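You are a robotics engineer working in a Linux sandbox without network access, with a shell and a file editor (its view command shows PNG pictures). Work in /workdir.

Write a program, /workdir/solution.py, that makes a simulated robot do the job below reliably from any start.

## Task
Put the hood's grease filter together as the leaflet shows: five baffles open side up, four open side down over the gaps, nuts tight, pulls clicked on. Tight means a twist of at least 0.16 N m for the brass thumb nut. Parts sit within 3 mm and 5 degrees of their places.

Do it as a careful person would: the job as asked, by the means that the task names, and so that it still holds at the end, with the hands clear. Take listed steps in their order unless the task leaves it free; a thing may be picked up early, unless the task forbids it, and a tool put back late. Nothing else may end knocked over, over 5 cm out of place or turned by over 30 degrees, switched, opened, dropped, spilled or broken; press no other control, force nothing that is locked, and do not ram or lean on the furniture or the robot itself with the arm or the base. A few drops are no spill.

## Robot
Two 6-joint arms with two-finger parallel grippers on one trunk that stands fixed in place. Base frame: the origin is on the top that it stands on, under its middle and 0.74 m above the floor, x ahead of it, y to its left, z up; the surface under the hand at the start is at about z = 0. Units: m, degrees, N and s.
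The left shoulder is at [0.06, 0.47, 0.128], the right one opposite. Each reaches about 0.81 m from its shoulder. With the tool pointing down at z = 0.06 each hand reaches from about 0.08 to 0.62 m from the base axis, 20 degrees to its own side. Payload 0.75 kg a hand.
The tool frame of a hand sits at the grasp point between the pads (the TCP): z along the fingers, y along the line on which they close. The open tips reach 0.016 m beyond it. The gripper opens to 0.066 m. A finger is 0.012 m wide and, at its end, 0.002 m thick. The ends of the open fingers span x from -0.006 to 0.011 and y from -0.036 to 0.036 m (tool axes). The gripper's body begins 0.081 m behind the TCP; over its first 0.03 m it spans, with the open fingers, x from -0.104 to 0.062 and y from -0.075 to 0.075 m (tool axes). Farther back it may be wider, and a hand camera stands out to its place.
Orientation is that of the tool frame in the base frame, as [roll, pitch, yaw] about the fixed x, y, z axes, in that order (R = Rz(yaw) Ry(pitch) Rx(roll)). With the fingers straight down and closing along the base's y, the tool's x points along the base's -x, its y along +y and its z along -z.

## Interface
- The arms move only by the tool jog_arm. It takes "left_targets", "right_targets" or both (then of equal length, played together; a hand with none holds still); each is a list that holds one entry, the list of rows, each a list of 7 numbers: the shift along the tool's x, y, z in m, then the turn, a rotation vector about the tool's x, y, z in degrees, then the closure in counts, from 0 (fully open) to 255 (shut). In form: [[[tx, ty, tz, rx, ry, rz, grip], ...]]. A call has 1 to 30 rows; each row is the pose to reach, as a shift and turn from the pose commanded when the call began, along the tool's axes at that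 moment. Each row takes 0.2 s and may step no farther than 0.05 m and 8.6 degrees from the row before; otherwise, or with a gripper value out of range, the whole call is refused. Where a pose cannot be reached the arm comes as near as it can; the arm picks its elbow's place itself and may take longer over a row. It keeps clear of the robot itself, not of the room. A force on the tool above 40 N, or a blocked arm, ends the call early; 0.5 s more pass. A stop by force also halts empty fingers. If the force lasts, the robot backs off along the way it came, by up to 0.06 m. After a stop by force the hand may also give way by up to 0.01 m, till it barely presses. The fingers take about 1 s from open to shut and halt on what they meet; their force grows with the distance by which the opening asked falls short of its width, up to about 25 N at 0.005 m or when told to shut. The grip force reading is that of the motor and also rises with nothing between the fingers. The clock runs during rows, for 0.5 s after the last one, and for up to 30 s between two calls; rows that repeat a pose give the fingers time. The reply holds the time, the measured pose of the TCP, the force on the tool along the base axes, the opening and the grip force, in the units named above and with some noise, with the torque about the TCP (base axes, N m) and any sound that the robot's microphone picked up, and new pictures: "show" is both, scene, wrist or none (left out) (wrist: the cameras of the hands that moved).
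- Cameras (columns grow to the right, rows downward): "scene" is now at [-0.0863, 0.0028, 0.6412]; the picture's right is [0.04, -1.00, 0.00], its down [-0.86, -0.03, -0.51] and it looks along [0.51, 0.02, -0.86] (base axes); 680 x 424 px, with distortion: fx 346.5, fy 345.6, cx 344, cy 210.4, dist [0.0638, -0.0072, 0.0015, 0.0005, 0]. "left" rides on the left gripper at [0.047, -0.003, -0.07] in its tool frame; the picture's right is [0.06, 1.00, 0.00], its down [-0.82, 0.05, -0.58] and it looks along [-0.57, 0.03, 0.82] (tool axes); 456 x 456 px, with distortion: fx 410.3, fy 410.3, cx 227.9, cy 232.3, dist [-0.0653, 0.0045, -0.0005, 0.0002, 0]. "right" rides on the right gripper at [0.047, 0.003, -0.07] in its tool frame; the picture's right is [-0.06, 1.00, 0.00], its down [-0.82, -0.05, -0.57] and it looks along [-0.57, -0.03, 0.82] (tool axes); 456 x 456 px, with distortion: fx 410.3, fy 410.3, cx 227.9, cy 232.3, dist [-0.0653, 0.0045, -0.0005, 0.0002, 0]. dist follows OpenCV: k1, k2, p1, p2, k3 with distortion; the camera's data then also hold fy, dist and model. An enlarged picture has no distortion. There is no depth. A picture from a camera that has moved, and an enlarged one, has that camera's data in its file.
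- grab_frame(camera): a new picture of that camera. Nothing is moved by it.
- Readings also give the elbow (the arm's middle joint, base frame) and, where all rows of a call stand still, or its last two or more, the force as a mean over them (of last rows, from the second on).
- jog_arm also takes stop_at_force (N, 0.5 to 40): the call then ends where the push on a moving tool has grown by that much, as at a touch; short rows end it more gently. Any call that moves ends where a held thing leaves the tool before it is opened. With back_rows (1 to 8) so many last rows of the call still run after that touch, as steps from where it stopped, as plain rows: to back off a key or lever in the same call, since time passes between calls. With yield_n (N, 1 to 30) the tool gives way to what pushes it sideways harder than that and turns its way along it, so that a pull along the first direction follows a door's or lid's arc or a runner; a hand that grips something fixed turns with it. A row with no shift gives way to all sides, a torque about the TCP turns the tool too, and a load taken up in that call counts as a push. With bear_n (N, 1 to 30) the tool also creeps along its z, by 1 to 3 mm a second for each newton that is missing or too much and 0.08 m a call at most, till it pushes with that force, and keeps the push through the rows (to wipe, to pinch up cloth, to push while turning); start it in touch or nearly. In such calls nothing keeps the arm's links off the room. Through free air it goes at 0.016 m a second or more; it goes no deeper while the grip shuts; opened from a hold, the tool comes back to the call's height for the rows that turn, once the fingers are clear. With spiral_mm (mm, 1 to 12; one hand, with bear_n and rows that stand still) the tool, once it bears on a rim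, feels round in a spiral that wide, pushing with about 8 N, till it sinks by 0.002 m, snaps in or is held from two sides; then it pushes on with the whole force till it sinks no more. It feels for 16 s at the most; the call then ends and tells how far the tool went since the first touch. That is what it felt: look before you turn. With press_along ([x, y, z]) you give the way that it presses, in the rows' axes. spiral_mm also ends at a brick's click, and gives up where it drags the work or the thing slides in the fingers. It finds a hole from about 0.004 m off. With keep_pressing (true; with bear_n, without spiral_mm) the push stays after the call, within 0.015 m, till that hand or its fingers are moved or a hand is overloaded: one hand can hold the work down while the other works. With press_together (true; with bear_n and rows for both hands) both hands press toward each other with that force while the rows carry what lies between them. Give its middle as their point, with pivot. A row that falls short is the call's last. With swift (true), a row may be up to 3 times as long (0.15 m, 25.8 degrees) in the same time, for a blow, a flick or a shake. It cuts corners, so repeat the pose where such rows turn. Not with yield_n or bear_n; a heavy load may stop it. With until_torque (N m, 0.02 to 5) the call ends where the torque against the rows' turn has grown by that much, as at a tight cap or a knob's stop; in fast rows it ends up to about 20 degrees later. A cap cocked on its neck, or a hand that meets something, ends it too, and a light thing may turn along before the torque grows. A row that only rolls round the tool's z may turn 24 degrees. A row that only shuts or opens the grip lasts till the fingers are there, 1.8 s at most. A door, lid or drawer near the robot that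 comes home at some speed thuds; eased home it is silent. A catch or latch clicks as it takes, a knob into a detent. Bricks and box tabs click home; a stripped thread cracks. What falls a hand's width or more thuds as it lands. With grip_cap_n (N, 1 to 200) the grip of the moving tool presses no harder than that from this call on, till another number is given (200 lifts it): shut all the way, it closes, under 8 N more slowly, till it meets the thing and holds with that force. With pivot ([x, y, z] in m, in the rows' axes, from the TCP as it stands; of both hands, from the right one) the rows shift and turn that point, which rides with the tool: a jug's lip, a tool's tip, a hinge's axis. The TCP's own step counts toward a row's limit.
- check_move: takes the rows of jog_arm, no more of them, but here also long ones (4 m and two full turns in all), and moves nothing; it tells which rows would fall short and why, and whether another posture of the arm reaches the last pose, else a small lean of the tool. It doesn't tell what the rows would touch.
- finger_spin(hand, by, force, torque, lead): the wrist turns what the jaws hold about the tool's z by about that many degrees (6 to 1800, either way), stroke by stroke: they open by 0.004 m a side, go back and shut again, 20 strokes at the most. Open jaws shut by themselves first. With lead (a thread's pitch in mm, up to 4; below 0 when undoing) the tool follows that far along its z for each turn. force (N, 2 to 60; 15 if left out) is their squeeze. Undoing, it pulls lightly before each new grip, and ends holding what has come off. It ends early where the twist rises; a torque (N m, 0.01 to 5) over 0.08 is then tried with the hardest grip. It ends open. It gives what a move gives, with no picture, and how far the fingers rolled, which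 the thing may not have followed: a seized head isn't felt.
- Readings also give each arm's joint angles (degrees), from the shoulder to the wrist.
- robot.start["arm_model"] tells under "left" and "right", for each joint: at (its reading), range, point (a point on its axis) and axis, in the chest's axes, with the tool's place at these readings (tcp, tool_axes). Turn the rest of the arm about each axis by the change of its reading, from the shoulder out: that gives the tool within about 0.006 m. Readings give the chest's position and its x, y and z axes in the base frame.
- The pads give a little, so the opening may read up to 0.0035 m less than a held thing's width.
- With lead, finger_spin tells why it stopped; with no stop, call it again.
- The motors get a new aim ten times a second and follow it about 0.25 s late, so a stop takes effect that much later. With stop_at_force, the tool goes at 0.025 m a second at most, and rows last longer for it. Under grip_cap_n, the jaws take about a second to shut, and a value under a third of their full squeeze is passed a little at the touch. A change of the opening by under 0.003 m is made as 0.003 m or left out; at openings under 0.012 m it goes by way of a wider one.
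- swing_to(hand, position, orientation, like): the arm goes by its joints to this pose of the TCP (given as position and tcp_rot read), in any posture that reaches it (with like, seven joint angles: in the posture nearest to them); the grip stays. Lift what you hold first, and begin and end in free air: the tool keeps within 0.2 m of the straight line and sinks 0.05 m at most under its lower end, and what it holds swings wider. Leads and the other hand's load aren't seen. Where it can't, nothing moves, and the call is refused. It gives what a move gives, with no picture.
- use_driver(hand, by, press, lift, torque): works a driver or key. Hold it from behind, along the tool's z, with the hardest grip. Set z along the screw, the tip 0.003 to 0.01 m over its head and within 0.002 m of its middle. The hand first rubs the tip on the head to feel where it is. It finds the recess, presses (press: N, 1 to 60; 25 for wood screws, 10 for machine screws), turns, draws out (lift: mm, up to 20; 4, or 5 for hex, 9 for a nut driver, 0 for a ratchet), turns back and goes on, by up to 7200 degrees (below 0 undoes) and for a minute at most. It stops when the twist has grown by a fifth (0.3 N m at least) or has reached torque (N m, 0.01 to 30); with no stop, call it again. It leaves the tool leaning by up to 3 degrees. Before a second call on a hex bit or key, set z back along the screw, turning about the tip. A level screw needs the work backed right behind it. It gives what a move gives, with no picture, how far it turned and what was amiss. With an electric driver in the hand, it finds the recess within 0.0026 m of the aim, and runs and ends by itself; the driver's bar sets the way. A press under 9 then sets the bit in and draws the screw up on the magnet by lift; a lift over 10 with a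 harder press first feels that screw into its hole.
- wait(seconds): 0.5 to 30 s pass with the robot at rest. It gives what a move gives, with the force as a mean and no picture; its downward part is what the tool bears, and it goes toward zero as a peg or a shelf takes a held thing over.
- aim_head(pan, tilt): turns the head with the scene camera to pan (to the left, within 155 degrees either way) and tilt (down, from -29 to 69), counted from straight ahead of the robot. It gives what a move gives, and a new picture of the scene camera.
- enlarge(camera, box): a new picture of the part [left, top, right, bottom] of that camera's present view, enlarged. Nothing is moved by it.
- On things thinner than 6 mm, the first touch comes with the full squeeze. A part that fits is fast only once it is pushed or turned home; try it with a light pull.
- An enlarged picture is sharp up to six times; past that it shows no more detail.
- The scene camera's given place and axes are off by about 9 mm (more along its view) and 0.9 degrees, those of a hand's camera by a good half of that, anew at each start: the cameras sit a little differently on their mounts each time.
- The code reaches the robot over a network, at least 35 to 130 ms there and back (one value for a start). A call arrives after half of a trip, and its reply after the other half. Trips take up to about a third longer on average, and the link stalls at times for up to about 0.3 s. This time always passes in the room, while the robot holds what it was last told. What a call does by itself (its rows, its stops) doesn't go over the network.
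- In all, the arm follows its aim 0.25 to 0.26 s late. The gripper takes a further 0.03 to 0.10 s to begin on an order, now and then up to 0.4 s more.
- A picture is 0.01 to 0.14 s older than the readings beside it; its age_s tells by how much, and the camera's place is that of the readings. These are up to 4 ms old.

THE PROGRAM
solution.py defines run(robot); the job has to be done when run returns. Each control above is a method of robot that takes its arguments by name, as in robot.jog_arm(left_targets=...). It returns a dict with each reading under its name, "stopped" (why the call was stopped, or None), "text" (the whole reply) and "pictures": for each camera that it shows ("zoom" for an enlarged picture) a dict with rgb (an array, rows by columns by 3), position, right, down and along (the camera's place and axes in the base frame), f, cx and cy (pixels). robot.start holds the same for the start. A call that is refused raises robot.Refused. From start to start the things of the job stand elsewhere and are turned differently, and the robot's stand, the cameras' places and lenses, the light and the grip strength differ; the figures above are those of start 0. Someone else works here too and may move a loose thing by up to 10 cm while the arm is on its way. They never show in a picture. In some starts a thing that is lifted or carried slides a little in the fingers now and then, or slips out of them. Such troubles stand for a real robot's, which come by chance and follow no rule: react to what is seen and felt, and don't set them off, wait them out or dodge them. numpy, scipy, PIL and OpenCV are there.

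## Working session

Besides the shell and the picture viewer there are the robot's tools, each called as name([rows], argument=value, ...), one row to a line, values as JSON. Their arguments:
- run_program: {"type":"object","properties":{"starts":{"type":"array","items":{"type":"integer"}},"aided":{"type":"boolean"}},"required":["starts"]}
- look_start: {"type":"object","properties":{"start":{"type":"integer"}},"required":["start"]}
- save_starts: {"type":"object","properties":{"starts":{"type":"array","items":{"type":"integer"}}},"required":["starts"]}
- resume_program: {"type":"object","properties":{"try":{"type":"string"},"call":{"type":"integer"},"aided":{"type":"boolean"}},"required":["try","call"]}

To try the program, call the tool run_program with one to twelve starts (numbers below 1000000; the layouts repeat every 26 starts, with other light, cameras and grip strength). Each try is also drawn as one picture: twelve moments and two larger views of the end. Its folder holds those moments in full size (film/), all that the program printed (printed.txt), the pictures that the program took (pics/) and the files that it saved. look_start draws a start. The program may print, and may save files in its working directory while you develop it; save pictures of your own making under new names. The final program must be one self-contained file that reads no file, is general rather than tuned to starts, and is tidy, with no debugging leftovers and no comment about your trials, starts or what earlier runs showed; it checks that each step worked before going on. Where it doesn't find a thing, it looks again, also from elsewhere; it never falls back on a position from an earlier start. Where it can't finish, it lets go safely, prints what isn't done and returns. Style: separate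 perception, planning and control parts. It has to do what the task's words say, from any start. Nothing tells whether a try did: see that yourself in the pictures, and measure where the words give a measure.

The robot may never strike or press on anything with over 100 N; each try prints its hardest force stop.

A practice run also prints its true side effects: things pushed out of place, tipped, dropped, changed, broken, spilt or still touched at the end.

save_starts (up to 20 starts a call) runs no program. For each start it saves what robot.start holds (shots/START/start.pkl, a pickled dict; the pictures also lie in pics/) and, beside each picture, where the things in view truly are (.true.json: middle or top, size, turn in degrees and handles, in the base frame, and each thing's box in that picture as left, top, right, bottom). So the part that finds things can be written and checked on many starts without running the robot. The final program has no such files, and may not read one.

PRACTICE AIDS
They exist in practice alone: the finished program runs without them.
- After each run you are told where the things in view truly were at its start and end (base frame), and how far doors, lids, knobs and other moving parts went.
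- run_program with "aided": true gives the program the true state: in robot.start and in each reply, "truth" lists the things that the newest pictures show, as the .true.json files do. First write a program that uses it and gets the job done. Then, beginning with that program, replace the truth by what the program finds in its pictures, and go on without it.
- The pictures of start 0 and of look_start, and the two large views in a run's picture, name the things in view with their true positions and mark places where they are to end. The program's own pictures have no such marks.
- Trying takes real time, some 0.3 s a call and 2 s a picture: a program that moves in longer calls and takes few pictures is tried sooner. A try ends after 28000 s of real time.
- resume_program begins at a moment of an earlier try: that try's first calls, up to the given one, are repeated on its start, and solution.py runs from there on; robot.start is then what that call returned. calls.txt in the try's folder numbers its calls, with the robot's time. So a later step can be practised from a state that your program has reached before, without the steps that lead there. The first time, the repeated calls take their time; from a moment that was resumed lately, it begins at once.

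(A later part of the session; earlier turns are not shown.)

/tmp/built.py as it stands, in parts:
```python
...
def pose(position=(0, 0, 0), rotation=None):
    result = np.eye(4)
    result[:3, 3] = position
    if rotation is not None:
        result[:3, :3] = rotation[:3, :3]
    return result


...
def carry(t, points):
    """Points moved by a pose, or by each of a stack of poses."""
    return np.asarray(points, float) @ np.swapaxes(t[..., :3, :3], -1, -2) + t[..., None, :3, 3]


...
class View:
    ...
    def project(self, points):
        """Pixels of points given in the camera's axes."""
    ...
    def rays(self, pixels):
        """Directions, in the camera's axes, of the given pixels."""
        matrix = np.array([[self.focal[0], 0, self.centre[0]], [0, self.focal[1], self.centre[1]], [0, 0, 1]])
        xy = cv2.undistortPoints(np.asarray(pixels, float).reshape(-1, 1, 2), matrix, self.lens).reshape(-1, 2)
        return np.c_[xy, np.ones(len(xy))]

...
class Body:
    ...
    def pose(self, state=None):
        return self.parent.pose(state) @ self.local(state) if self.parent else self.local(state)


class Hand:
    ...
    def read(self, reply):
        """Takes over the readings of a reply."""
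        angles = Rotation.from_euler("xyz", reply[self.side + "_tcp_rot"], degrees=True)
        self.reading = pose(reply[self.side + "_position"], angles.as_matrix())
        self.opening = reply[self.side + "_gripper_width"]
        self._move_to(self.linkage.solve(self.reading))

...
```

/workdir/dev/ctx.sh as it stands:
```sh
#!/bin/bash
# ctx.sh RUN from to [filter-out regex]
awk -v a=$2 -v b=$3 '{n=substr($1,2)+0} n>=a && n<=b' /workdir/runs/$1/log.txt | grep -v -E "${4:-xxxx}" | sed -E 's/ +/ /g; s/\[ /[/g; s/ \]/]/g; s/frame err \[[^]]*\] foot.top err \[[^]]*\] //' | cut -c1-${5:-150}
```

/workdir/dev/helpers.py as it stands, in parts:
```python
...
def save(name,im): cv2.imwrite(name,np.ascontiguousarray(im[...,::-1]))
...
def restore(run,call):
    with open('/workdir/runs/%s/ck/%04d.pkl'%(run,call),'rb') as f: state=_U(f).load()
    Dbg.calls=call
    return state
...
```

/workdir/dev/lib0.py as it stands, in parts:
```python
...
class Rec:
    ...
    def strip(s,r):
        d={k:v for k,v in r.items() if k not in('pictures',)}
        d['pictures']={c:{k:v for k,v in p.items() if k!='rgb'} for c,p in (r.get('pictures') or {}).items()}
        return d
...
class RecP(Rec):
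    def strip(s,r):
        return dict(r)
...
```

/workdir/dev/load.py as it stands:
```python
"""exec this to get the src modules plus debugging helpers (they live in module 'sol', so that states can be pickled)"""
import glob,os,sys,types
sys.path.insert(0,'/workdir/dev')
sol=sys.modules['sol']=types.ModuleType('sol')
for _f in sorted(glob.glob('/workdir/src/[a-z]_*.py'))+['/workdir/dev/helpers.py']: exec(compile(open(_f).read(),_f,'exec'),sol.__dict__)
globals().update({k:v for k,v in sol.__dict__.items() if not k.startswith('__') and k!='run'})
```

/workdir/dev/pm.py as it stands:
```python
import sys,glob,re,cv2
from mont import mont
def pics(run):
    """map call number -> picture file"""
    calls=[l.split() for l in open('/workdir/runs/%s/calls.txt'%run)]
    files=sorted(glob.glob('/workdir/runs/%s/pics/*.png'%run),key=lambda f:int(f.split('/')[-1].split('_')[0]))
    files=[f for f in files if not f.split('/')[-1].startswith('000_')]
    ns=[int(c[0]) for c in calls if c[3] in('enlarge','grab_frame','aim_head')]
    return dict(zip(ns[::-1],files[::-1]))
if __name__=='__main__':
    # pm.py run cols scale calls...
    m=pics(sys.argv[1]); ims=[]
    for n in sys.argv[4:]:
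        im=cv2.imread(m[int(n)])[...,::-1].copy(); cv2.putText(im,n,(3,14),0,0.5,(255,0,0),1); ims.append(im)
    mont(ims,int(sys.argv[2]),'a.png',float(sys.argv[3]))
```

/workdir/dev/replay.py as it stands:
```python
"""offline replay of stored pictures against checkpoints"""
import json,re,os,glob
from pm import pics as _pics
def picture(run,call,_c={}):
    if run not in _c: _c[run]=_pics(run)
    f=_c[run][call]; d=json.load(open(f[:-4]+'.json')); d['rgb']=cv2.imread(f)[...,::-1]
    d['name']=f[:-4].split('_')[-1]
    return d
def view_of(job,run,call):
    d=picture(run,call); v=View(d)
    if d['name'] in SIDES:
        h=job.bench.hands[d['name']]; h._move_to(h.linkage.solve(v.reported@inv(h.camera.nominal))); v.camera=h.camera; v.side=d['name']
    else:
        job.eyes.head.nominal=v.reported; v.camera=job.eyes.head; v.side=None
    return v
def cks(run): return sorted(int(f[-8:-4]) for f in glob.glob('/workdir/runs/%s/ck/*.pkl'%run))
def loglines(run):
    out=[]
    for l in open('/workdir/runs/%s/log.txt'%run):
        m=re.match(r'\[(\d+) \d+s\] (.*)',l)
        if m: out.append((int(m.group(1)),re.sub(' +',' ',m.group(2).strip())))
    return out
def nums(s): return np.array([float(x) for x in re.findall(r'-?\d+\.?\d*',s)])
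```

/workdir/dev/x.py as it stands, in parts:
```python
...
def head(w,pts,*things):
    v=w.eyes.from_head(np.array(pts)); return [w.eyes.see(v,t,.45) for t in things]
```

View /workdir/a.png

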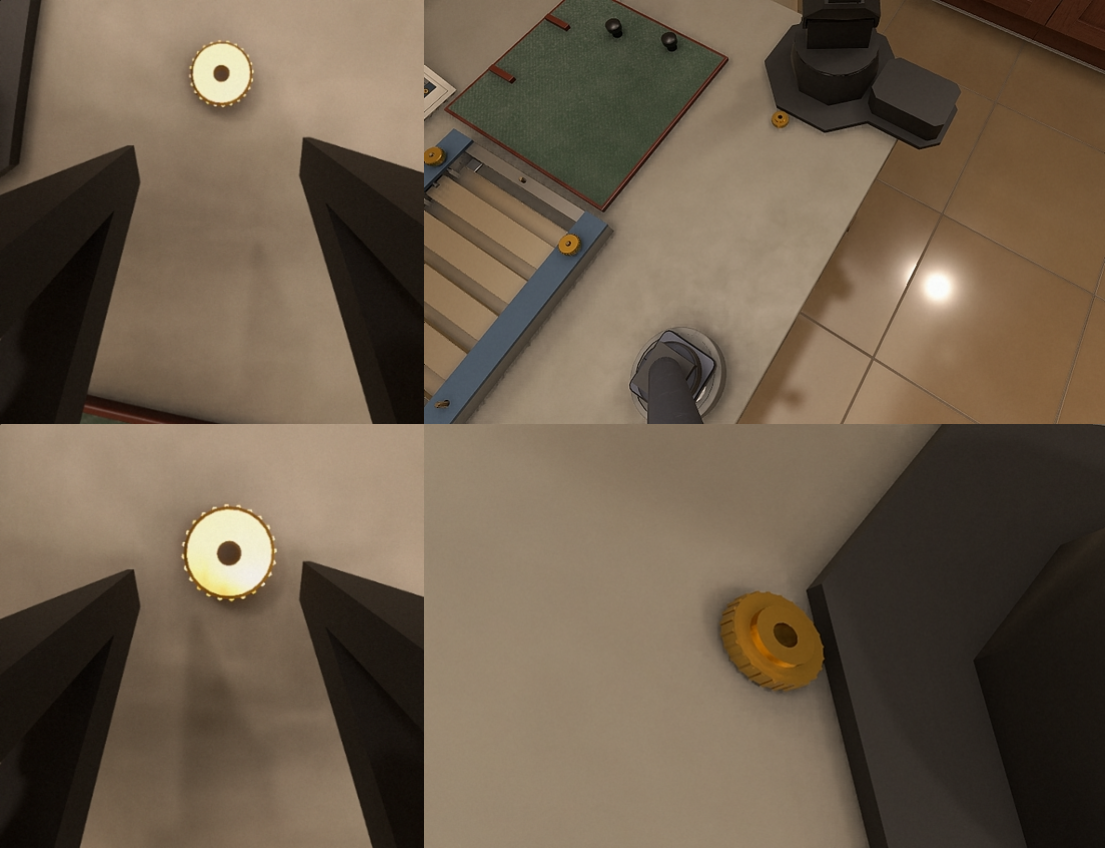

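```bash
cd /workdir/dev; cat > /tmp/t20.py <<'EOF'
exec(open('/workdir/dev/load.py').read()); exec(open('/workdir/dev/replay.py').read())
run='033_start69'; print(cks(run)[-4:])
job=restore(run,cks(run)[-1])
v=view_of(job,run,722); T=job.eyes.head.pose()
sh=job.bench.hands['right'].linkage.shoulder; print(sh, job.bench.hands['right'].base.pose()[:3,3])
def ground(px,z): 
    r=v.rays([px])[0]@T[:3,:3].T; p=T[:3,3]+r*(z/1000-T[2,3])/r[2]; return ((p-sh)*1000)[:2].round()
k=4; im=cv2.resize(v.rgb[0:170,320:560],None,fx=k,fy=k,interpolation=cv2.INTER_CUBIC); im=(255*(im/255.)**0.5).astype(np.uint8)
a=102; b=a*math.tan(math.pi/8)
octa=[(a,b),(b,a),(-b,a),(-a,b),(-a,-b),(-b,-a),(b,-a),(a,-b)]
def line(p,q,c):
    u=(v.project(carry(inv(T),np.linspace(p,q,12)/1000+sh*[1,1,0]))-[320,0]+.5)*k
    cv2.polylines(im,[u.astype(np.int32)],False,c,1,cv2.LINE_AA)
for z in (0,10):
    for p,q in zip(octa,octa[1:]+octa[:1]): line((*p,z),(*q,z),(0,255,0))
for z in (10,60):
    for t in np.arange(24)*15*DEG: line((62*math.cos(t),62*math.sin(t),z),(62*math.cos(t+15*DEG),62*math.sin(t+15*DEG),z),(255,0,0))
save('/workdir/a.png',im)
EOF
python3 /tmp/t20.py
```

```text
[717, 723, 726, 728]
[ 0.06 -0.47  0.13] [ 0.06 -0.47  0.13]
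```

View /workdir/a.png

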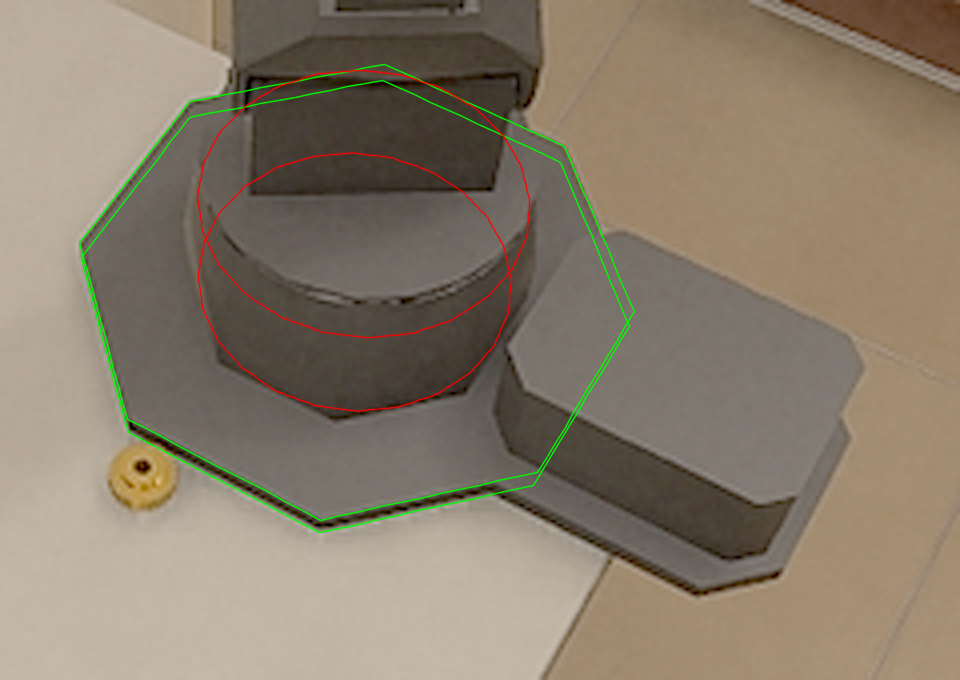

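```bash
cd /workdir; cat > dev/stats.py <<'EOF'
import re,glob,sys,numpy as np
np.set_printoptions(suppress=True,precision=1,linewidth=150)
def nums(s): return np.array([float(x) for x in re.findall(r'-?\d+\.?\d*',s)])
rows={}
for f in sorted(glob.glob('/workdir/runs/%s_*/log.txt'%sys.argv[1])):
    side=None; seat=False; n=0; per={}
    for l in open(f):
        if 'MOVE' in l: seat='MOVE seat' in l; side=l.split('MOVE seat ')[1].split()[0] if seat else None; n=0
        if 'PICK' in l or 'open l' in l or 'open r' in l: seat=False
        if seat and 'TRUTH' in l:
            v=nums(l.split('TRUTH')[1]); kind=l.split('TRUTH ')[1].split()[0]
            err,rel,tilt=v[:3],v[8:11],v[-1]
            if kind=='baffle': kind='upper' if tilt>90 else 'lower'
            if rel[2]<70:
                rows.setdefault((kind,side),[]).append(err); per.setdefault(kind,[]).append(err)
    print(f.split('/')[-2],' '.join('%s %s'%(k,np.mean(v,0)) for k,v in per.items()))
for k,v in sorted(rows.items()): print(k,len(v),'mean',np.mean(v,0),'sd',np.std(v,0),'max',np.abs(v).max(0))
EOF
python3 dev/stats.py 033;  F='dq|ok . frame|TEXT|NO w frame|CK'; dev/ctx.sh 033_start77 368 409 "$F|ok w baffle|misfit" 150 | cut -c1-130 | grep TRUTH
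```

```text
033_start54 lower [-0.4  0.   0.2] upper [ 0.   0.4 -0.7] bar [-0.4  0.6  0.2] nut [-3.2 83.5 12. ] pull [0.3 0.2 0.7]
033_start60 lower [ 0.3 -0.5 -0.1]
033_start61 lower [0.2 0.  0.2] upper [ 0.1 -0.1 -0.4] bar [0.4 0.1 0. ] nut [182.8  84.5  23.3] pull [-0.4  0.4  0.7]
033_start63 lower [-0.1 -0.   0.2] upper [-0.3 -0.1 -0.2] bar [-0.4 -0.6  0.4] nut [-81.8 161.6  24.4] pull [0.4 0.2 0.7]
033_start64 lower [-0.1  0.2  0.6] upper [-0.2  0.6 -0.2] bar [-0.6  0.1  0.3] nut [ 28.9 161.6  28.4]
033_start65 lower [ 0.1 -0.   0. ] upper [-0.1  0.   0. ] bar [-0.4 -0.   0.4] nut [207.9 114.7  33. ] pull [1.2 0.9 0.9]
033_start66 lower [-0.2 -0.2  0.6] upper [-1.1 -0.   0.6] bar [ 0.4  0.9 -0.3] nut [ 0.4  0.5 -0.3] pull [0.1 0.4 1.1]
033_start69 lower [-0.4 -0.5  0.3] upper [-0.8 -0.2 -0.2] bar [-0.3 -0.1  0.3] nut [161.9  18.7  39.1]
033_start71 lower [ 0.1 -0.2  0.3] upper [ 0.8 -0.2 -0.5] bar [ 0.1 -0.3 -0.1] nut [-49.8  96.2  22.3] pull [-0.2  0.2  1.7]
033_start77 lower [ 0.2 -0.1  0.2] upper [ 0.1 -0.1 -0.2] bar [ 0.1 -0.6  0.4] nut [77.9 68.5 16.8] pull [0.5 0.1 1.7]
('bar', 'left') 49 mean [0.1 0.1 0.1] sd [0.7 0.7 0.5] max [1.5 1.8 1.1]
('bar', 'right') 38 mean [-0.3 -0.   0.3] sd [0.7 0.5 0.5] max [1.5 1.1 1. ]
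('lower', 'left') 179 mean [-0.1 -0.2  0.3] sd [0.6 0.4 0.5] max [2.2 1.1 1.4]
('lower', 'right') 118 mean [ 0.1 -0.1  0.1] sd [0.6 0.4 0.7] max [1.7 1.1 2.1]
('nut', 'left') 16 mean [ 0.5 -0.3 -0.8] sd [0.6 0.6 0.4] max [1.8 1.5 1.6]
('nut', 'right') 110 mean [ 78.8 104.5  27. ] sd [182.4 114.8  28.1] max [414.2 390.2  87.2]
('pull', 'left') 12 mean [0.1 0.3 0.6] sd [0.7 0.3 0.7] max [1.3 0.9 2. ]
('pull', 'right') 44 mean [0.6 0.5 1.1] sd [1.9 1.6 0.8] max [6.7 5.4 3.1]
('upper', 'left') 133 mean [-0.2 -0.  -0.2] sd [1.  0.4 0.8] max [3.  0.9 1.9]
('upper', 'right') 112 mean [-0.3  0.   0. ] sd [1.1 0.4 0.5] max [3.8 1.2 1.7]
[373 509s] TRUTH baffle err [0.5 -0.7 -0.] true rel [-25. -290. 91.] yaw 89.0 -89.0 tilt 180
[376 512s] TRUTH baffle err [-1.7 -0.1 1.9] true rel [1. -73. 87.] yaw 92.0 -89.0 tilt 179
[379 515s] TRUTH baffle err [-1.6 -0.3 1.7] true rel [4. -72. 38.] yaw 92.0 -89.0 tilt 180
[381 517s] TRUTH baffle err [-1. -0.2 -0.1] true rel [4. -71. 28.] yaw 91.0 -89.0 tilt 176
[384 525s] TRUTH baffle err [-1.3 -0.4 -1.] true rel [2. -72. 28.] yaw 92.0 -89.0 tilt 177
[386 527s] TRUTH baffle err [-1.7 0.1 -0.5] true rel [3. -72. 52.] yaw 92.0 -89.0 tilt 177
[389 529s] TRUTH baffle err [-1.1 -0.6 -0.2] true rel [4. -72. 42.] yaw 92.0 -89.0 tilt 179
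[391 531s] TRUTH baffle err [-1.1 0.2 -0.1] true rel [3. -72. 39.] yaw 91.0 -89.0 tilt 180
[393 533s] TRUTH baffle err [-1.3 -0.1 0.1] true rel [3. -72. 29.] yaw 92.0 -89.0 tilt 177
[396 540s] TRUTH baffle err [-1.5 0.1 -0.3] true rel [2. -72. 29.] yaw 92.0 -89.0 tilt 177
[398 542s] TRUTH baffle err [-1.8 -0.5 -0.5] true rel [3. -71. 55.] yaw 92.0 -89.0 tilt 178
[401 544s] TRUTH baffle err [-1.4 -0.6 0.6] true rel [4. -72. 42.] yaw 92.0 -89.0 tilt 180
[403 546s] TRUTH baffle err [-1.4 -0.1 0.2] true rel [4. -72. 39.] yaw 92.0 -89.0 tilt 180
[405 548s] TRUTH baffle err [-1.4 -0.6 -0.] true rel [4. -71. 30.] yaw 92.0 -89.0 tilt 177
[408 554s] TRUTH baffle err [-2.3 -0. -0.9] true rel [5. -73. 30.] yaw 91.0 -89.0 tilt 176
```

```bash
cd /workdir; python3 - <<'EOF'
import re,glob
for f in sorted(glob.glob('runs/033_*/log.txt')):
    L=[re.sub(r' +',' ',l.strip()).replace('[ ','[').replace(' ]',']') for l in open(f)]
    lastt=0; kind=''; prev=None; tr=''; pend=None
    for i,l in enumerate(L):
        m=re.match(r'\[(\d+) (\d+)s\] (.*)',l)
        if not m: continue
        c,t,s=int(m.group(1)),int(m.group(2)),m.group(3)
        if s.startswith('PICK'): kind=' '.join(s.split()[1:3])[:12]
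        if s.startswith('TRUTH'): tr=s.split('true rel')[1]
        if s.startswith('slid') and prev and prev[2].startswith('misfit') and t-prev[1]>=5: pend=(c,prev[2][:60],tr)
        if s.startswith('misfit') and pend: print(f[9:16],pend[0],kind,pend[1],'|',pend[2],'=>',s[:16],tr); pend=None
        prev=(c,t,s)
EOF
grep -h "TRUTH pull" runs/033_*/log.txt | sed -E 's/ +/ /g; s/\[ /[/g; s/frame err.*true rel//' | awk '{gsub(/\[/,"",$6); if ($6>3||$6<-3) print}' | head
```

```text
start54 615 thumb nut misfit 2.0 8.3 [0.4 1.8 8.3 0.9 -0.2 -0.1] |  [-122. 100. 56.] yaw -10.0 -89.0 tilt 2 => misfit 0.4 1.0 [  [-123. 97. 48.] yaw -11.0 -89.0 tilt 0
start54 828 pull [0. misfit 0.3 10.8 [1.2 1.9 10.6 -8.9 4.7 0.1] |  [4. -133. 51.] yaw 138.0 -89.0 tilt 7 => misfit 0.4 3.4 [  [3. -135. 43.] yaw 138.0 -89.0 tilt 1
start60 243 lower baffle misfit 2.8 3.6 [-2.7 -0.1 3.5 0.1 0. -0.3] |  [-2. -47. 32.] yaw 89.0 -91.0 tilt 2 => misfit 1.3 -0.9   [0. -48. 27.] yaw 89.0 -90.0 tilt 2
start60 293 lower baffle misfit 1.0 7.5 [-0.2 -0.3 2.9 -0.2 2.5 0.4] |  [-1. -48. 30.] yaw -90.0 -90.0 tilt 3 => misfit 0.8 -1.2   [0. -48. 26.] yaw -91.0 -90.0 tilt 1
start60 297 lower baffle misfit 1.2 15.7 [0.8 0.2 15.2 0.3 -0.3 0.3] |  [0. -48. 25.] yaw -90.0 -90.0 tilt 0 => misfit 1.7 16.0   [1. -47. 25.] yaw -90.0 -90.0 tilt 0
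start60 310 lower baffle misfit 1.2 15.7 [0.9 0.3 15. 0.3 -0.3 0.2] |  [1. -47. 25.] yaw -90.0 -90.0 tilt 0 => misfit 1.7 15.9   [1. -47. 25.] yaw -90.0 -90.0 tilt 1
start60 323 lower baffle misfit 1.1 16.1 [1. 0.1 15.2 0.8 -0.5 0.2] |  [1. -47. 25.] yaw -90.0 -90.0 tilt 1 => misfit 1.6 16.2   [1. -47. 25.] yaw -90.0 -90.0 tilt 1
start61 352 upper baffle misfit 3.4 5.9 [1. -2.7 5.4 -0.7 -0.3 0.3] |  [2. 70. 34.] yaw 90.0 -90.0 tilt 179 => misfit 2.3 6.0 [  [1. 70. 30.] yaw 90.0 -90.0 tilt 178
start61 390 upper baffle misfit 0.7 4.3 [-0.4 -0.4 4.1 -0.2 -0.1 -0.1] |  [0. 72. 21.] yaw 90.0 -90.0 tilt 180 => misfit 3.1 7.3 [  [1. 70. 23.] yaw 90.0 -90.0 tilt 179
start61 403 upper baffle misfit 0.6 4.8 [0.1 -0.5 4.7 -0. 0. -0.1] |  [0. 71. 21.] yaw 90.0 -90.0 tilt 179 => misfit 1.4 4.8 [  [1. 72. 19.] yaw 90.0 -90.0 tilt 180
start63 241 lower baffle misfit 2.3 8.4 [1. -1.7 7.4 -0.6 -0.6 0.2] |  [2. 94. 35.] yaw -90.0 -90.0 tilt 1 => misfit 1.5 2.2 [  [1. 96. 30.] yaw -90.0 -90.0 tilt 1
start63 296 upper baffle misfit 2.0 8.3 [1. -1.4 4.5 -0.8 -2.1 -0.2] |  [2. -25. 32.] yaw 90.0 -90.0 tilt 178 => misfit 0.6 6.7 [  [0. -24. 30.] yaw 90.0 -90.0 tilt 178
start64 262 lower baffle misfit 2.1 7.7 [0.9 1.4 7.3 0.5 -0.2 -0.2] |  [2. -95. 34.] yaw -90.0 -89.0 tilt 1 => misfit 2.8 9.7 [  [0. -94. 29.] yaw -90.0 -89.0 tilt 4
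start64 411 clamp bar misfit 1.1 8.8 [0.4 -0.2 3. -3.3 -0.2 0.4] |  [122. 2. 46.] yaw 91.0 -89.0 tilt 3 => misfit 1.2 14.3   [122. 1. 50.] yaw 91.0 -89.0 tilt 4
start65 127 lower baffle misfit 2.0 8.3 [1.8 0.6 1.3 -0.1 -3.8 0.4] |  [2. 1. 29.] yaw -91.0 -91.0 tilt 4 => misfit 1.1 3.6 [  [-1. 0. 26.] yaw -91.0 -91.0 tilt 3
start65 329 upper baffle misfit 1.3 9.4 [-0.1 0.8 2.5 0.1 -3.8 0.2] |  [0. -23. 30.] yaw 89.0 -91.0 tilt 177 => misfit 1.0 6.6 [  [0. -25. 29.] yaw 89.0 -91.0 tilt 178
start65 342 upper baffle misfit 0.6 8.4 [0.4 0.3 4. 0.4 -2.4 -0.] |  [1. -24. 32.] yaw 89.0 -91.0 tilt 178 => misfit 0.6 7.8 [  [0. -24. 30.] yaw 89.0 -91.0 tilt 178
start65 494 thumb nut misfit 2.6 8.7 [2. 1.6 8.7 0.4 -0.3 -0.1] |  [-292. -289. 7.] yaw -1.0 -91.0 tilt 0 => misfit 2.8 8.8 [  [-292. -289. 7.] yaw -1.0 -91.0 tilt 0
start65 932 pull [0. misfit 1.0 11.1 [2.4 3.3 10.7 -9.4 9.3 0.1] |  [5. -131. 51.] yaw 138.0 -89.0 tilt 10 => misfit 2.5 5.6 [  [4. -133. 45.] yaw 143.0 -89.0 tilt 12
start65 945 pull [0. misfit 1.6 10.7 [3.8 4.3 10.1 -12.4 11.6 0.] |  [6. -130. 51.] yaw 147.0 -89.0 tilt 11 => misfit 8.7 6.0 [  [4. -132. 47.] yaw 148.0 -89.0 tilt 15
start65 958 pull [0. misfit 3.5 12.6 [1.8 2.4 12.6 1.4 -1.3 -0.2] |  [0. -137. 52.] yaw 148.0 -89.0 tilt 3 => misfit 2.9 4.2 [  [0. -135. 44.] yaw 149.0 -90.0 tilt 4
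start66 111 lower baffle misfit 2.2 9.3 [1.7 -0.9 2.8 0. -3.5 0.2] |  [2. 0. 29.] yaw -90.0 -90.0 tilt 3 => misfit 0.5 7.9 [  [1. 0. 25.] yaw -90.0 -90.0 tilt 5
start66 304 upper baffle misfit 1.0 6.1 [-0.6 -0.6 1.1 0.1 2.7 -0.] |  [0. 71. 29.] yaw 90.0 -90.0 tilt 177 => misfit 0.5 -1.5   [0. 72. 26.] yaw 90.0 -90.0 tilt 178
start66 356 upper baffle misfit 0.7 8.3 [-0.2 0. -0.7 0. -4.9 0.2] |  [1. -24. 26.] yaw 90.0 -90.0 tilt 175 => misfit 2.5 9.0 [  [1. -25. 28.] yaw 89.0 -90.0 tilt 176
start66 370 upper baffle misfit 1.1 7.9 [0.1 -0.7 2.2 -0.3 -3.1 0.2] |  [2. -25. 29.] yaw 90.0 -90.0 tilt 177 => misfit 2.2 7.3 [  [1. -25. 28.] yaw 89.0 -90.0 tilt 176
start66 384 upper baffle misfit 1.2 19.2 [0.8 -0.3 11.5 -0.7 -4.2 0.1] |  [3. -24. 26.] yaw 90.0 -90.0 tilt 175 => misfit 2.9 12.8   [2. -26. 26.] yaw 89.0 -90.0 tilt 175
start66 429 upper baffle misfit 1.7 9.2 [0.3 1.3 2.8 0.1 -3.5 0.2] |  [1. -71. 30.] yaw 90.0 -90.0 tilt 177 => misfit 3.3 6.5 [  [0. -74. 26.] yaw 89.0 -90.0 tilt 176
start66 471 clamp bar misfit 2.0 7.8 [1.8 -0.8 7.2 -0.3 -0.3 0.] |  [122. -2. 52.] yaw 90.0 -90.0 tilt 0 => misfit 1.2 3.1 [  [121. -2. 47.] yaw 90.0 -90.0 tilt 0
start66 475 clamp bar misfit 1.1 5.7 [1. -0.2 5.5 0.1 -0. -0.] |  [121. -2. 36.] yaw 90.0 -90.0 tilt 0 => misfit 0.9 1.9 [  [120. -2. 31.] yaw 89.0 -91.0 tilt 0
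start66 932 pull [0. misfit 0.1 11.3 [1.2 1.8 11.2 -7.8 4.5 0.3] |  [0. -133. 51.] yaw 86.0 -91.0 tilt 6 => misfit 0.7 3.3 [  [-1. -135. 44.] yaw 86.0 -91.0 tilt 2
start66 1008 pull [0. misfit 0.3 10.9 [2.7 -2.3 10.5 10.1 9.8 0.2] |  [4. 132. 51.] yaw 107.0 -91.0 tilt 11 => misfit 1.2 3.5 [  [2. 134. 43.] yaw 108.0 -91.0 tilt 1
start69 134 lower baffle misfit 1.4 9.0 [1. -0.3 1.3 -0. -4.2 0.1] |  [1. 48. 28.] yaw -89.0 -89.0 tilt 4 => misfit 0.6 7.8 [  [0. 49. 26.] yaw -89.0 -89.0 tilt 4
start69 371 upper baffle misfit 1.2 8.6 [0.9 0.3 1.8 0.2 -3.7 -0.1] |  [3. -24. 30.] yaw 91.0 -89.0 tilt 177 => misfit 0.9 7.4 [  [1. -24. 28.] yaw 91.0 -89.0 tilt 177
start71 104 lower baffle misfit 1.9 9.0 [1.4 -1.2 2.8 -0.5 -3.4 -0.1] |  [2. -1. 29.] yaw -90.0 -90.0 tilt 3 => misfit 1.1 8.4 [  [0. 0. 27.] yaw -90.0 -90.0 tilt 4
start71 120 lower baffle misfit 1.2 8.4 [-0.9 -0. 0.8 -0.2 4.1 -0.1] |  [-1. 0. 27.] yaw -90.0 -90.0 tilt 4 => misfit 1.2 -0.9   [-1. 1. 26.] yaw -90.0 -90.0 tilt 0
start71 347 upper baffle misfit 2.8 16.8 [1.5 -1.4 8.6 -0.7 4.5 0.4] |  [-1. 23. 26.] yaw 90.0 -90.0 tilt 175 => misfit 2.0 0.2 [  [-1. 24. 17.] yaw 90.0 -90.0 tilt 180
start71 401 clamp bar misfit 1.0 8.0 [0.5 -0.6 1. -4. -0.1 0.3] |  [121. 0. 45.] yaw 90.0 -90.0 tilt 4 => misfit 1.2 8.2 [  [120. 0. 45.] yaw 90.0 -90.0 tilt 5
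start71 558 thumb nut misfit 0.4 5.5 [1.4 -0.3 5.4 2.6 8.3 0.1] |  [122. -100. 50.] yaw 112.0 -90.0 tilt 18 => misfit 0.9 1.7 [  [120. -99. 46.] yaw 107.0 -90.0 tilt 0
start77 100 lower baffle misfit 1.6 8.8 [1.2 -0.7 1.6 -0.1 -3.9 0.1] |  [0. 48. 28.] yaw -89.0 -89.0 tilt 4 => misfit 1.3 8.2 [  [-2. 47. 25.] yaw -89.0 -89.0 tilt 5
start77 383 upper baffle misfit 1.6 8.9 [0.8 0.8 -0.1 0.3 -4.9 -0.2] |  [4. -71. 28.] yaw 91.0 -89.0 tilt 176 => misfit 1.8 5.9 [  [2. -72. 28.] yaw 92.0 -89.0 tilt 177
start77 395 upper baffle misfit 0.7 7.0 [-0.6 -0.1 1.2 -0.1 -3.2 0.] |  [3. -72. 29.] yaw 92.0 -89.0 tilt 177 => misfit 2.0 5.8 [  [2. -72. 29.] yaw 92.0 -89.0 tilt 177
start77 407 upper baffle misfit 0.7 7.2 [0.3 0.4 2. 0.2 -2.8 -0.1] |  [4. -71. 30.] yaw 92.0 -89.0 tilt 177 => misfit 1.6 7.4 [  [5. -73. 30.] yaw 91.0 -89.0 tilt 176
start77 425 upper baffle misfit 2.7 5.1 [2.2 1.3 4.6 0.2 -0.3 -0.2] |  [1. -71. 20.] yaw -89.0 -89.0 tilt 178 => misfit 2.4 3.9 [  [1. -72. 18.] yaw -89.0 -89.0 tilt 179
start77 877 pull [0. misfit 0.7 12.0 [2. 1.6 11.7 -9.2 8.8 0.4] |  [7. -133. 50.] yaw 124.0 -88.0 tilt 9 => misfit 0.7 4.1 [  [6. -135. 43.] yaw 124.0 -88.0 tilt 0
[818 1253s] TRUTH pull err -0.4 0.1 1.5] [68. -406. 88.] yaw 90.0 -89.0 tilt 0
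[850 1297s] TRUTH pull err -0.5 1.2 0.5] [-34. -440. 89.] yaw -72.0 -89.0 tilt 0
[852 1302s] TRUTH pull err 3.3 -0.1 -3.5] [-170. -22. 90.] yaw 166.0 -89.0 tilt 1
[885 1304s] TRUTH pull err -1.2 0.2 1.2] [0. 138. 91.] yaw 127.0 -90.0 tilt 2
[888 1306s] TRUTH pull err -1.2 0.6 1.1] [1. 133. 56.] yaw 127.0 -90.0 tilt 2
[890 1308s] TRUTH pull err -1. 1.1 0.5] [1. 134. 58.] yaw 127.0 -90.0 tilt 2
[892 1310s] TRUTH pull err -0.7 0.6 1.2] [0. 135. 43.] yaw 127.0 -90.0 tilt 2
[945 1373s] TRUTH pull err -0. -0.3 0.8] [0. -135. 55.] yaw 135.0 -90.0 tilt 2
[808 1171s] TRUTH pull err -0.4 0.5 1. ] [46. -500. 89.] yaw -122.0 -92.0 tilt 0
[810 1175s] TRUTH pull err -0.3 0.7 1.2] [-4. -139. 89.] yaw -79.0 -92.0 tilt 1
```

```bash
cd /workdir; for r in 54 60 61 63 64 65 66 69 71 77; do echo "$r $(grep 'PULL FRAME' runs/033_start$r/log.txt | cut -c1-90) $(grep 'thing frame' runs/033_start$r/log.txt | head -1 | cut -c1-70 | sed 's/.*thing//') -> $(grep -m1 'MOVE seat' runs/033_start$r/log.txt | sed 's/.*MOVE//' | cut -c1-40)"; done; dev/ctx.sh 033_start69 74 88 'dq' 140; grep -h "thing " runs/033_start60/log.txt | cut -c10-90 | head -30
```

```text
54 [73 113s] PULL FRAME ('left', array([-38.95, -15.72,   0.  ]))  frame (368 68 -0.0 yaw -0.2 tilt 0.0) ->  seat left (325 102 11.0 yaw 1.0 tilt 0.
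60 [72 112s] PULL FRAME ('right', array([-38.95, -15.72,   0.  ]))  frame (377 71 -0.0 yaw -0.2 tilt 0.0) ->  seat left (342 47 11.0 yaw -0.3 tilt 0.
61 [70 102s] PULL FRAME ('right', array([-38.85, -15.96,   0.  ]))  frame (368 -129 -0.0 yaw 0.1 tilt 0.1) ->  seat right (330 -99 11.0 yaw -0.2 tilt 
63 [72 106s] PULL FRAME ('right', array([-38.94, -15.75,   0.  ]))  frame (371 67 -0.0 yaw -0.2 tilt 0.1) ->  seat left (334 45 11.0 yaw -0.4 tilt 0.
64 [82 113s] PULL FRAME ('left', array([-38.96, -15.69,   0.  ]))  frame (371 71 -0.0 yaw -0.3 tilt 0.1) ->  seat left (332 57 11.0 yaw 0.7 tilt 0.1
65 [70 100s] PULL FRAME ('left', array([-20.31,   8.45,   0.  ]))  frame (372 -15 -0.0 yaw -0.4 tilt 0.0) ->  seat left (356 45 11.0 yaw -0.6 tilt 0.
66 [73 112s] PULL FRAME ('right', array([-38.77, -16.15,   0.  ]))  frame (367 75 -0.0 yaw 0.4 tilt 0.1) ->  seat left (334 53 11.0 yaw -0.0 tilt 0.
69 [69 110s] PULL FRAME ('left', array([-38.94, -15.74,   0.  ]))  frame (369 68 -0.0 yaw -0.2 tilt 0.0) ->  seat right (321 4 11.0 yaw 1.0 tilt 0.0
71 [71 110s] PULL FRAME ('right', array([-38.93, -15.76,   0.  ]))  frame (373 67 -0.0 yaw -0.2 tilt 0.1) ->  seat left (334 47 11.0 yaw -0.2 tilt 0.
77 [67 66s] PULL FRAME ('left', array([-31.41, -13.01,   0.  ]))  frame (385 60 -0.0 yaw 0.3 tilt 0.1) ->  seat left (355 97 11.0 yaw 1.4 tilt 0.1
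[74 121s] open l 0 -> 37.7 [-0. -0. 4.] [0.1 -1.2 1. -0.1 -0. -0.2]
[75 123s] slid l 36 [19.1 6. 1. 0.1 -0.7 1.4] [3. 8. 5.]
[76 124s] slid l 36 [9.7 2.8 0.9 0.2 -0.6 1.2] [-0. 8. -1.]
[77 126s] slid l 36 [0. -0.2 -0. 0. 0.1 0.] [-2. 3. -4.]
[78 127s] open l 54 -> 54.8 [0. -1. -0.] [0.9 -1.2 2. -0.1 -0. 0.2]
[79 128s] slid l 104 [0.1 -1. -0.6 0.2 0. 0.] [1. -2. -3.]
[81 128s] ok H frame 0.96 ext 168 u 1.0 [-0.4 3.3 -0.1 -0. -0. 1.1] of 0.96/96 (#0)
[81 128s] ok w frame 0.81 ext 166 u 1.0 [-0. -0.7 0.9 -0.1 -0.1 -0.] of 0.81/71 0.81/71 (#0)
[81 128s] CK real 309 cpu 35 open [5, 4, 2, 4, 2]
[81 128s] PICK lower baffle [0. 0.] left (331 393 15.9 yaw -0.1 tilt 0.0) grip [4. 0. 13. 0. -0. 0.] 1.3s
[83 134s] try baffle (331 393 15.9 yaw -0.1 tilt 0.0)
[83 134s] ok w baffle 0.78/p0.91 ext 86 u 1.8 [0.1 0.3 2.5 0. -0.3 0.2] of 0.78/32 0.93/21 (#0)
[84 136s] slid l 60 [0.9 0.1 1. -0. -0.1 -0.2] [-0. -1. 2.]
[85 136s] ok w baffle 0.80/p0.75 ext 98 u 1.3 [0.3 -4.8 -0.7 0.2 0.4 0.2] of 0.65/-11 0.79/2 0.65/25 0.80/35 (#3)
[86 138s] slid l 105 [0.9 0.2 -0.3 0. 0.1 -0.] [0. 0. -3.]
[86 138s] CK real 325 cpu 37 open [5, 4, 2, 4, 2]
[86 138s] PICK lower baffle [0. -48.] right (328 -185 16.0 yaw -0.2 tilt 0.0) grip [4. 0. 13. 0. -0. -0.] 1.6s
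   thing frame (377 71 -0.0 yaw -0.2 tilt 0.0)
   thing leaflet (553 76 0.2 yaw 0.9 tilt 3.9)
   thing clamp bar (495 -247 21.5 yaw 90.3 tilt 0.0)
   thing clamp bar (493 405 19.2 yaw 90.3 tilt 0.0)
   thing mat (369 -247 0.0 yaw 0.2 tilt 0.0)
   thing mat (361 400 -0.0 yaw 0.2 tilt 0.0)
   thing baffle (331 -234 16.1 yaw 0.2 tilt 180.0)
   thing baffle (330 -122 16.1 yaw 0.2 tilt 180.0)
   thing baffle (331 -290 16.1 yaw 0.2 tilt 180.0)
   thing baffle (324 341 16.1 yaw 0.3 tilt 180.0)
   thing baffle (324 399 16.0 yaw 0.3 tilt 0.0)
   thing baffle (324 283 16.0 yaw 0.3 tilt 0.0)
   thing baffle (323 515 16.0 yaw 0.4 tilt 180.0)
   thing baffle (131 -186 7.1 yaw 68.8 tilt 0.0)
   thing baffle (477 355 29.9 yaw 89.1 tilt 7.9)
   thing thumb nut (509 -457 6.5 yaw 0.0 tilt 0.8)
   thing thumb nut (569 -183 6.5 yaw 0.0 tilt 0.8)
   thing thumb nut (261 -471 6.5 yaw 0.0 tilt 0.7)
   thing thumb nut (116 -353 6.4 yaw 0.0 tilt 0.3)
   thing pull (366 -457 14.0 yaw 0.0 tilt 1.2)
   thing pull (399 -343 23.0 yaw 0.0 tilt 1.2)
```

```bash
cd /workdir; cat src/f_finder.py
```

```text
# ======================================================================================
# Perception: searching for things
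# ======================================================================================

class Overhead:
    """A picture redrawn as a map of a level plane, with x along its columns and y along its rows."""

    CELL = 1.5 * MM
    XS, YS = np.arange(-0.08, 0.76, CELL), np.arange(-0.78, 0.78, CELL)

    def __init__(self, view, height):
        camera = view.camera.pose()
        self.eye = camera[:3, 3]
        points = np.dstack([*np.meshgrid(self.XS, self.YS), np.full((len(self.YS), len(self.XS)), height)])
        local = carry(inv(camera), points.reshape(-1, 3))
        pixels = view.project(local)
        seen = (view.contains(pixels) & (local[:, 2] > 0.05)).reshape(points.shape[:2])
        x, y, columns, rows = cv2.boundingRect(seen.astype(np.uint8))
        window = np.s_[y:y + max(rows, 1), x:x + max(columns, 1)]
        self.points, self.seen = points[window], seen[window].astype(np.uint8)
        grid = pixels.reshape(*seen.shape, 2)[window].astype(np.float32)
        blur = max(0.3, 0.4 * self.CELL * view.focal[0] / (self.eye[2] - height))
        self.log = cv2.remap(cv2.GaussianBlur(view.log, (0, 0), blur), grid, None, cv2.INTER_LINEAR,
                             borderMode=cv2.BORDER_REPLICATE)

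    def _inner(self, cells):
        square = np.ones((2 * cells + 1,) * 2, np.uint8)
        return cv2.erode(self.seen, square, borderType=cv2.BORDER_CONSTANT, borderValue=0)

    @staticmethod
    def _peaks(score, least):
        return zip(*np.nonzero((score > least) & (score == cv2.dilate(score, np.ones((13, 13))))))

    def spots(self, colour, least):
        """(score, point, yaw) of the nut-sized spots in which a mix of the colours stands out from all around."""
        value = self.log @ np.float32(colour)
        around = cv2.GaussianBlur(value, (0, 0), 1.5)
        ring = np.sort([np.roll(around, (round(15 * math.cos(a)), round(15 * math.sin(a))), (0, 1))
                        for a in np.arange(8) * math.pi / 4], axis=0)
        score = (cv2.GaussianBlur(value, (0, 0), 3.5) - ring[-2]) * self._inner(15)
        return [(score[cell], self.points[cell], 0.0) for cell in self._peaks(score, least)]

    def rectangles(self, outlines, least):
        """(score, point, yaw) of the places where edges form rectangles of these sizes about one middle."""
        field = cv2.GaussianBlur(edge_field(self.log), (0, 0), 0.8) * self._inner(3)[..., None]
        half, run, sides = math.ceil(norm(outlines[0]) / 2 / self.CELL), np.linspace(-0.5, 0.5, 400), []
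        for length, width in outlines:
            end_share = max(0.3, width / (length + width))
            sides += [(np.c_[run * length, np.full(400, s * width / 2)], end_share - 1) for s in (1, -1)]
            sides += [(np.c_[np.full(400, s * length / 2), run * width], end_share) for s in (1, -1)]
        best, yaws = np.zeros((2, *self.seen.shape), np.float32)
        for yaw in np.arange(-90, 90, 2) * DEG:
            kernel = np.zeros((2 * half + 1,) * 2, np.float32)
            for points, weight in sides:
                columns, rows = (points @ rot(Z * yaw)[:2, :2].T / self.CELL + half).round().astype(int).T
                np.add.at(kernel, (rows, columns), weight / 800 / len(outlines))
            along = field @ np.float32([math.cos(2 * yaw), math.sin(2 * yaw)])
            score = cv2.filter2D(along, -1, kernel, borderType=cv2.BORDER_CONSTANT)
            yaws[score > best] = yaw
            best = np.maximum(best, score)
        return [(best[cell], self.points[cell], float(yaws[cell])) for cell in self._peaks(best, least)]

    def candidates(self, kind):
        if kind is NUTS:
            return self.spots((0, 1, -1), 0.18)
        if kind is PULLS:
            return self.spots((0, -2, 1), 0.35)
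        period = math.pi / 2 if kind is FRAMES else math.pi
        return [(score, point, wrap(yaw, period)) for score, point, yaw in self.rectangles(kind.outlines, 0.35)]


class Finder:
    """Finds missing things: it lists likely places in pictures and tries each way of lying on a closer one."""

    TILES = [box((x - 0.2, x + 0.2), (y - 0.28, y + 0.28), (0,)) for y in (0.5, 0.17, -0.17, -0.5) for x in (0.2, 0.5)]

    def __init__(self, eyes):
        self.eyes, self.bench = eyes, eyes.bench
        self.refuted, self.lost = [], []

    def search(self, kinds, areas, least):
        """Searches these areas of the table with the head's camera."""
        if any(map(self.bench.missing, kinds)):
            maps = [Overhead(self.eyes.from_head(area, 0.0), 20 * MM) for area in areas]
            for kind in kinds:
                self._verify(kind, maps, least)

    def search_view(self, kinds, view, least):
        """Searches a picture of a hand's camera."""
        for kind in kinds:
            self._verify(kind, [Overhead(view, 20 * MM)], least, view)

    def find_leaflet(self):
        """The leaflet stands behind the frame. If it doesn't show, that place is kept clear of all the same."""
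        leaflet, (x, y, _) = self.bench.leaflet, self.bench.frame.pose()[:3, 3]
        leaflet.put(None, shift(x + 0.16, y), spread((12, 15, 0.5), (0.05, 1.5, 2)))
        self.eyes.see(self.eyes.from_head(carry(leaflet.pose(), LEAFLET.corners), 0.03), leaflet, 0.5)
        leaflet.found = True

    def lose(self, thing):
        """Notes that a thing isn't where it was believed to be."""
        self.refuted.append((thing.kind, thing.pose()[:3, 3]))
        self.lost.append(thing)
        thing.found = thing.pinned = False
        thing.set_loose(thing.pose(), spread(0, 0))

    def around(self, thing, reach):
        """The loose parts that come within reach of a thing's middle."""
        return [other for other in self.bench.found() if other.kind.mass and not other.parent
                and other.shape.distance(carry(inv(other.pose()), [thing.pose()[:3, 3]]))[0] < reach]

    def still_there(self, view, thing):
        """False, with the thing noted as lost, if it should show clearly in a picture and doesn't."""
        if self.eyes.see(view, thing, 0.42, spread((2, 2, 1), (1, 1, 1.5))):
            return True
        if self.eyes.fit(view, thing).extent < 25 or self._hidden(view.camera.pose()[:3, 3], thing.pose()[:3, 3]):
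            return True
        self.lose(thing)
        return False

    def in_seat(self, thing, seat):
        """Whether a part that has left the fingers near a seat lies in it after all."""
        before, place = thing.pose(), self.bench.frame.pose() @ seat.above(0)
        if norm((before - place)[:2, 3]) > 0.1:
            return False
        thing.set_loose(place, spread(0, 0))
        seen = self.confirm(self.eyes.from_head(carry(place, thing.shape.corners), 0.03), thing, 0.7)
        if seen and seat.admits(*thing.misfit(place)) and thing.pose()[2, 2] * place[2, 2] > 0.98:
            thing.put(self.bench.frame, seat.above(0), spread(0.5, 0.3))
            thing.found = True
            return True
        thing.set_loose(before, spread(2, 2))
        return False

    def confirm(self, view, thing, least):
        """Whether a closer picture shows a loose part as believed, and not the other way up."""
        place, relief = thing.pose(), self.bench.relief([thing])
        places = [place] + [place @ INVERTED] * (len(thing.kind.rests) > 1)
        fit = self._best(view, thing, places, relief, 4)
        if fit.support >= least:
            self.eyes.learn(thing, fit)
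        return fit.support >= least

    def _verify(self, kind, maps, least, close_view=None):
        if not self.bench.missing(kind):
            return
        candidates = [(*candidate, overhead.eye) for overhead in maps for candidate in overhead.candidates(kind)]
        candidates.sort(key=lambda candidate: self._doubt(kind, candidate[1]) - candidate[0])
        tried, relief, budget = [], self.bench.relief(), 6 + 2 * len(self.bench.missing(kind))
        for _, point, yaw, eye in candidates:
            if len(tried) == budget or not self.bench.missing(kind):
                break
            thing = self.bench.missing(kind)[0]
            places = [self._lying(kind, rest, yaw, eye, point, relief) for rest in kind.rests]
            if (any(norm(offset(inv(place) @ places[0]) * [1, 1, 1, 0.1, 0.1, 0.1]) < 10 * MM for place in tried)
                    or self._hidden(eye, point) or self._known(kind, places[0], eye, point)):
                continue
            tried.append(places[0])
            view = close_view or self.eyes.from_head(carry(places[0], kind.shape.corners), 0.025)
            fit = self._best(view, thing, places, relief, 8 if kind in (FRAMES, MATS) else 5)
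            place = view.camera.pose() @ fit.fitted
            if fit.support - min(0.25, 2 * self._overlap(kind, place)) >= least - 0.2 * (kind is MATS):
                self.eyes.learn(thing, fit)
                thing.found, relief = True, self.bench.relief()

    def _doubt(self, kind, point):
        return 0.15 * sum(other is kind and norm((point - place)[:2]) < 25 * MM for other, place in self.refuted)

    def _hidden(self, eye, point):
        solids = self.bench.fixtures[1:] + [(LEAFLET, self.bench.leaflet.pose())] * self.bench.leaflet.found
        solids += [solid for hand in self.bench.hands.values() for solid in hand.solids(hand.joints)]
        outside = [(shape, inv(place)) for shape, place in solids if shape.distance(carry(inv(place), [eye]))[0] > 0.01]
        return any(shape.hides(carry(back, [eye])[0], carry(back, [point]))[0] for shape, back in outside)

    def _known(self, kind, place, eye, point):
        """Whether a candidate is something that was found before."""
        if kind.is_round:
            ray = unit(point - eye)
            return any(norm(np.cross(other.pose()[:3, 3] - eye, ray)) < 13 * MM
                       for other in self.bench.found() if other.kind.is_round)
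        return self._overlap(kind, place, 20 * MM) > 0.4

    def _overlap(self, kind, place, reach=0.0):
        """The largest share of a thing at this pose that lies within another, or at most `reach` above it."""
        points, shares = carry(place, kind.shape.skin(8 * MM) * [0.97, 0.9, 0.7]), [0.0]
        for other in self.bench.found():
            local = carry(inv(other.pose()), points)
            if other.kind is FRAMES:
                shares.append((FRAME.distance(local) < reach / 4).mean())
            elif other.kind is not MATS or kind is MATS:
                low, high = other.shape.corners.min(axis=0), other.shape.corners.max(axis=0)
                shares.append(((local > low - reach * Z) & (local < high + reach * Z)).all(axis=1).mean())
        return max(shares)

    @staticmethod
    def _level(kind, place, relief):
        """The height on which a thing at this pose would balance, and whether anything under it is higher."""
        if not kind.mass:
            return 0.0, False
        reach = 5 * MM if kind.is_round else kind.ends[1, 0]
        line = place[:3, 3] + np.outer(np.linspace(-reach, reach, 41), rot(Z * heading(place))[:, 0])
        heights = relief.under(line).reshape(-1)
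        halves = heights[:21].max(), heights[20:].max()
        return float(min(halves)), bool(np.ptp(halves) > 2 * MM or min(halves) > 12 * MM)

    def _lying(self, kind, rest, yaw, eye, point, relief):
        """The pose of a thing that shows at a point of an overhead map and lies in this way on what is under it."""
        corners = carry(rest, kind.shape.corners)[:, 2]
        showing = 9 * MM if kind.is_round else min(np.ptp(corners), 28 * MM)
        for level in np.arange(40, -1, -1) * MM:
            x, y, _ = eye + (point - eye) * (eye[2] - level - showing) / (eye[2] - point[2])
            place = kind.resting(rest, x, y, level, yaw)
            if level <= max(self._level(kind, place, relief)[0] + 0.5 * MM, 15 * MM * (kind is BARS)):
                break
        return place

    def _suppose(self, thing, place, relief, scatter_mm):
        """Sets a thing at a pose, with as much doubt about its height and tilt as what it lies on leaves."""
        uneven = self._level(thing.kind, place, relief)[1]
        tilted = abs(place[2, 2]) < math.cos(8 * DEG)
        if thing.kind.is_round:
            height, turns = (3, (10, 10, 18)) if tilted else (3, (7, 7, 0.1)) if uneven else (0.5, (1, 1, 0.1))
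        else:
            height, turns = (4, (3, 2.5, 2)) if uneven or tilted else (0.4 if thing.kind.mass else 0.05, (0.05, 0.05, 2))
        lengthwise = scatter_mm * (1.8 if thing.kind in (BAFFLES, BARS) else 1)
        thing.set_loose(place, spread((lengthwise, scatter_mm, 5 if thing.kind is BARS else height), turns))

    def _best(self, view, thing, places, relief, scatter_mm):
        """Sets a thing at the best of several poses, of which the first is the likeliest, and gives the fit there."""
        fits = []
        for place in places:
            self._suppose(thing, place, relief, scatter_mm)
            fits.append(self.eyes.fit(view, thing))
        best = int(np.argmax([fit.merit - 1.8 * min(k, 3) for k, fit in enumerate(fits)]))
        self._suppose(thing, places[best], relief, scatter_mm)
        thing.pinned = False
        return self.eyes.pin(view, thing, fits[best])
```

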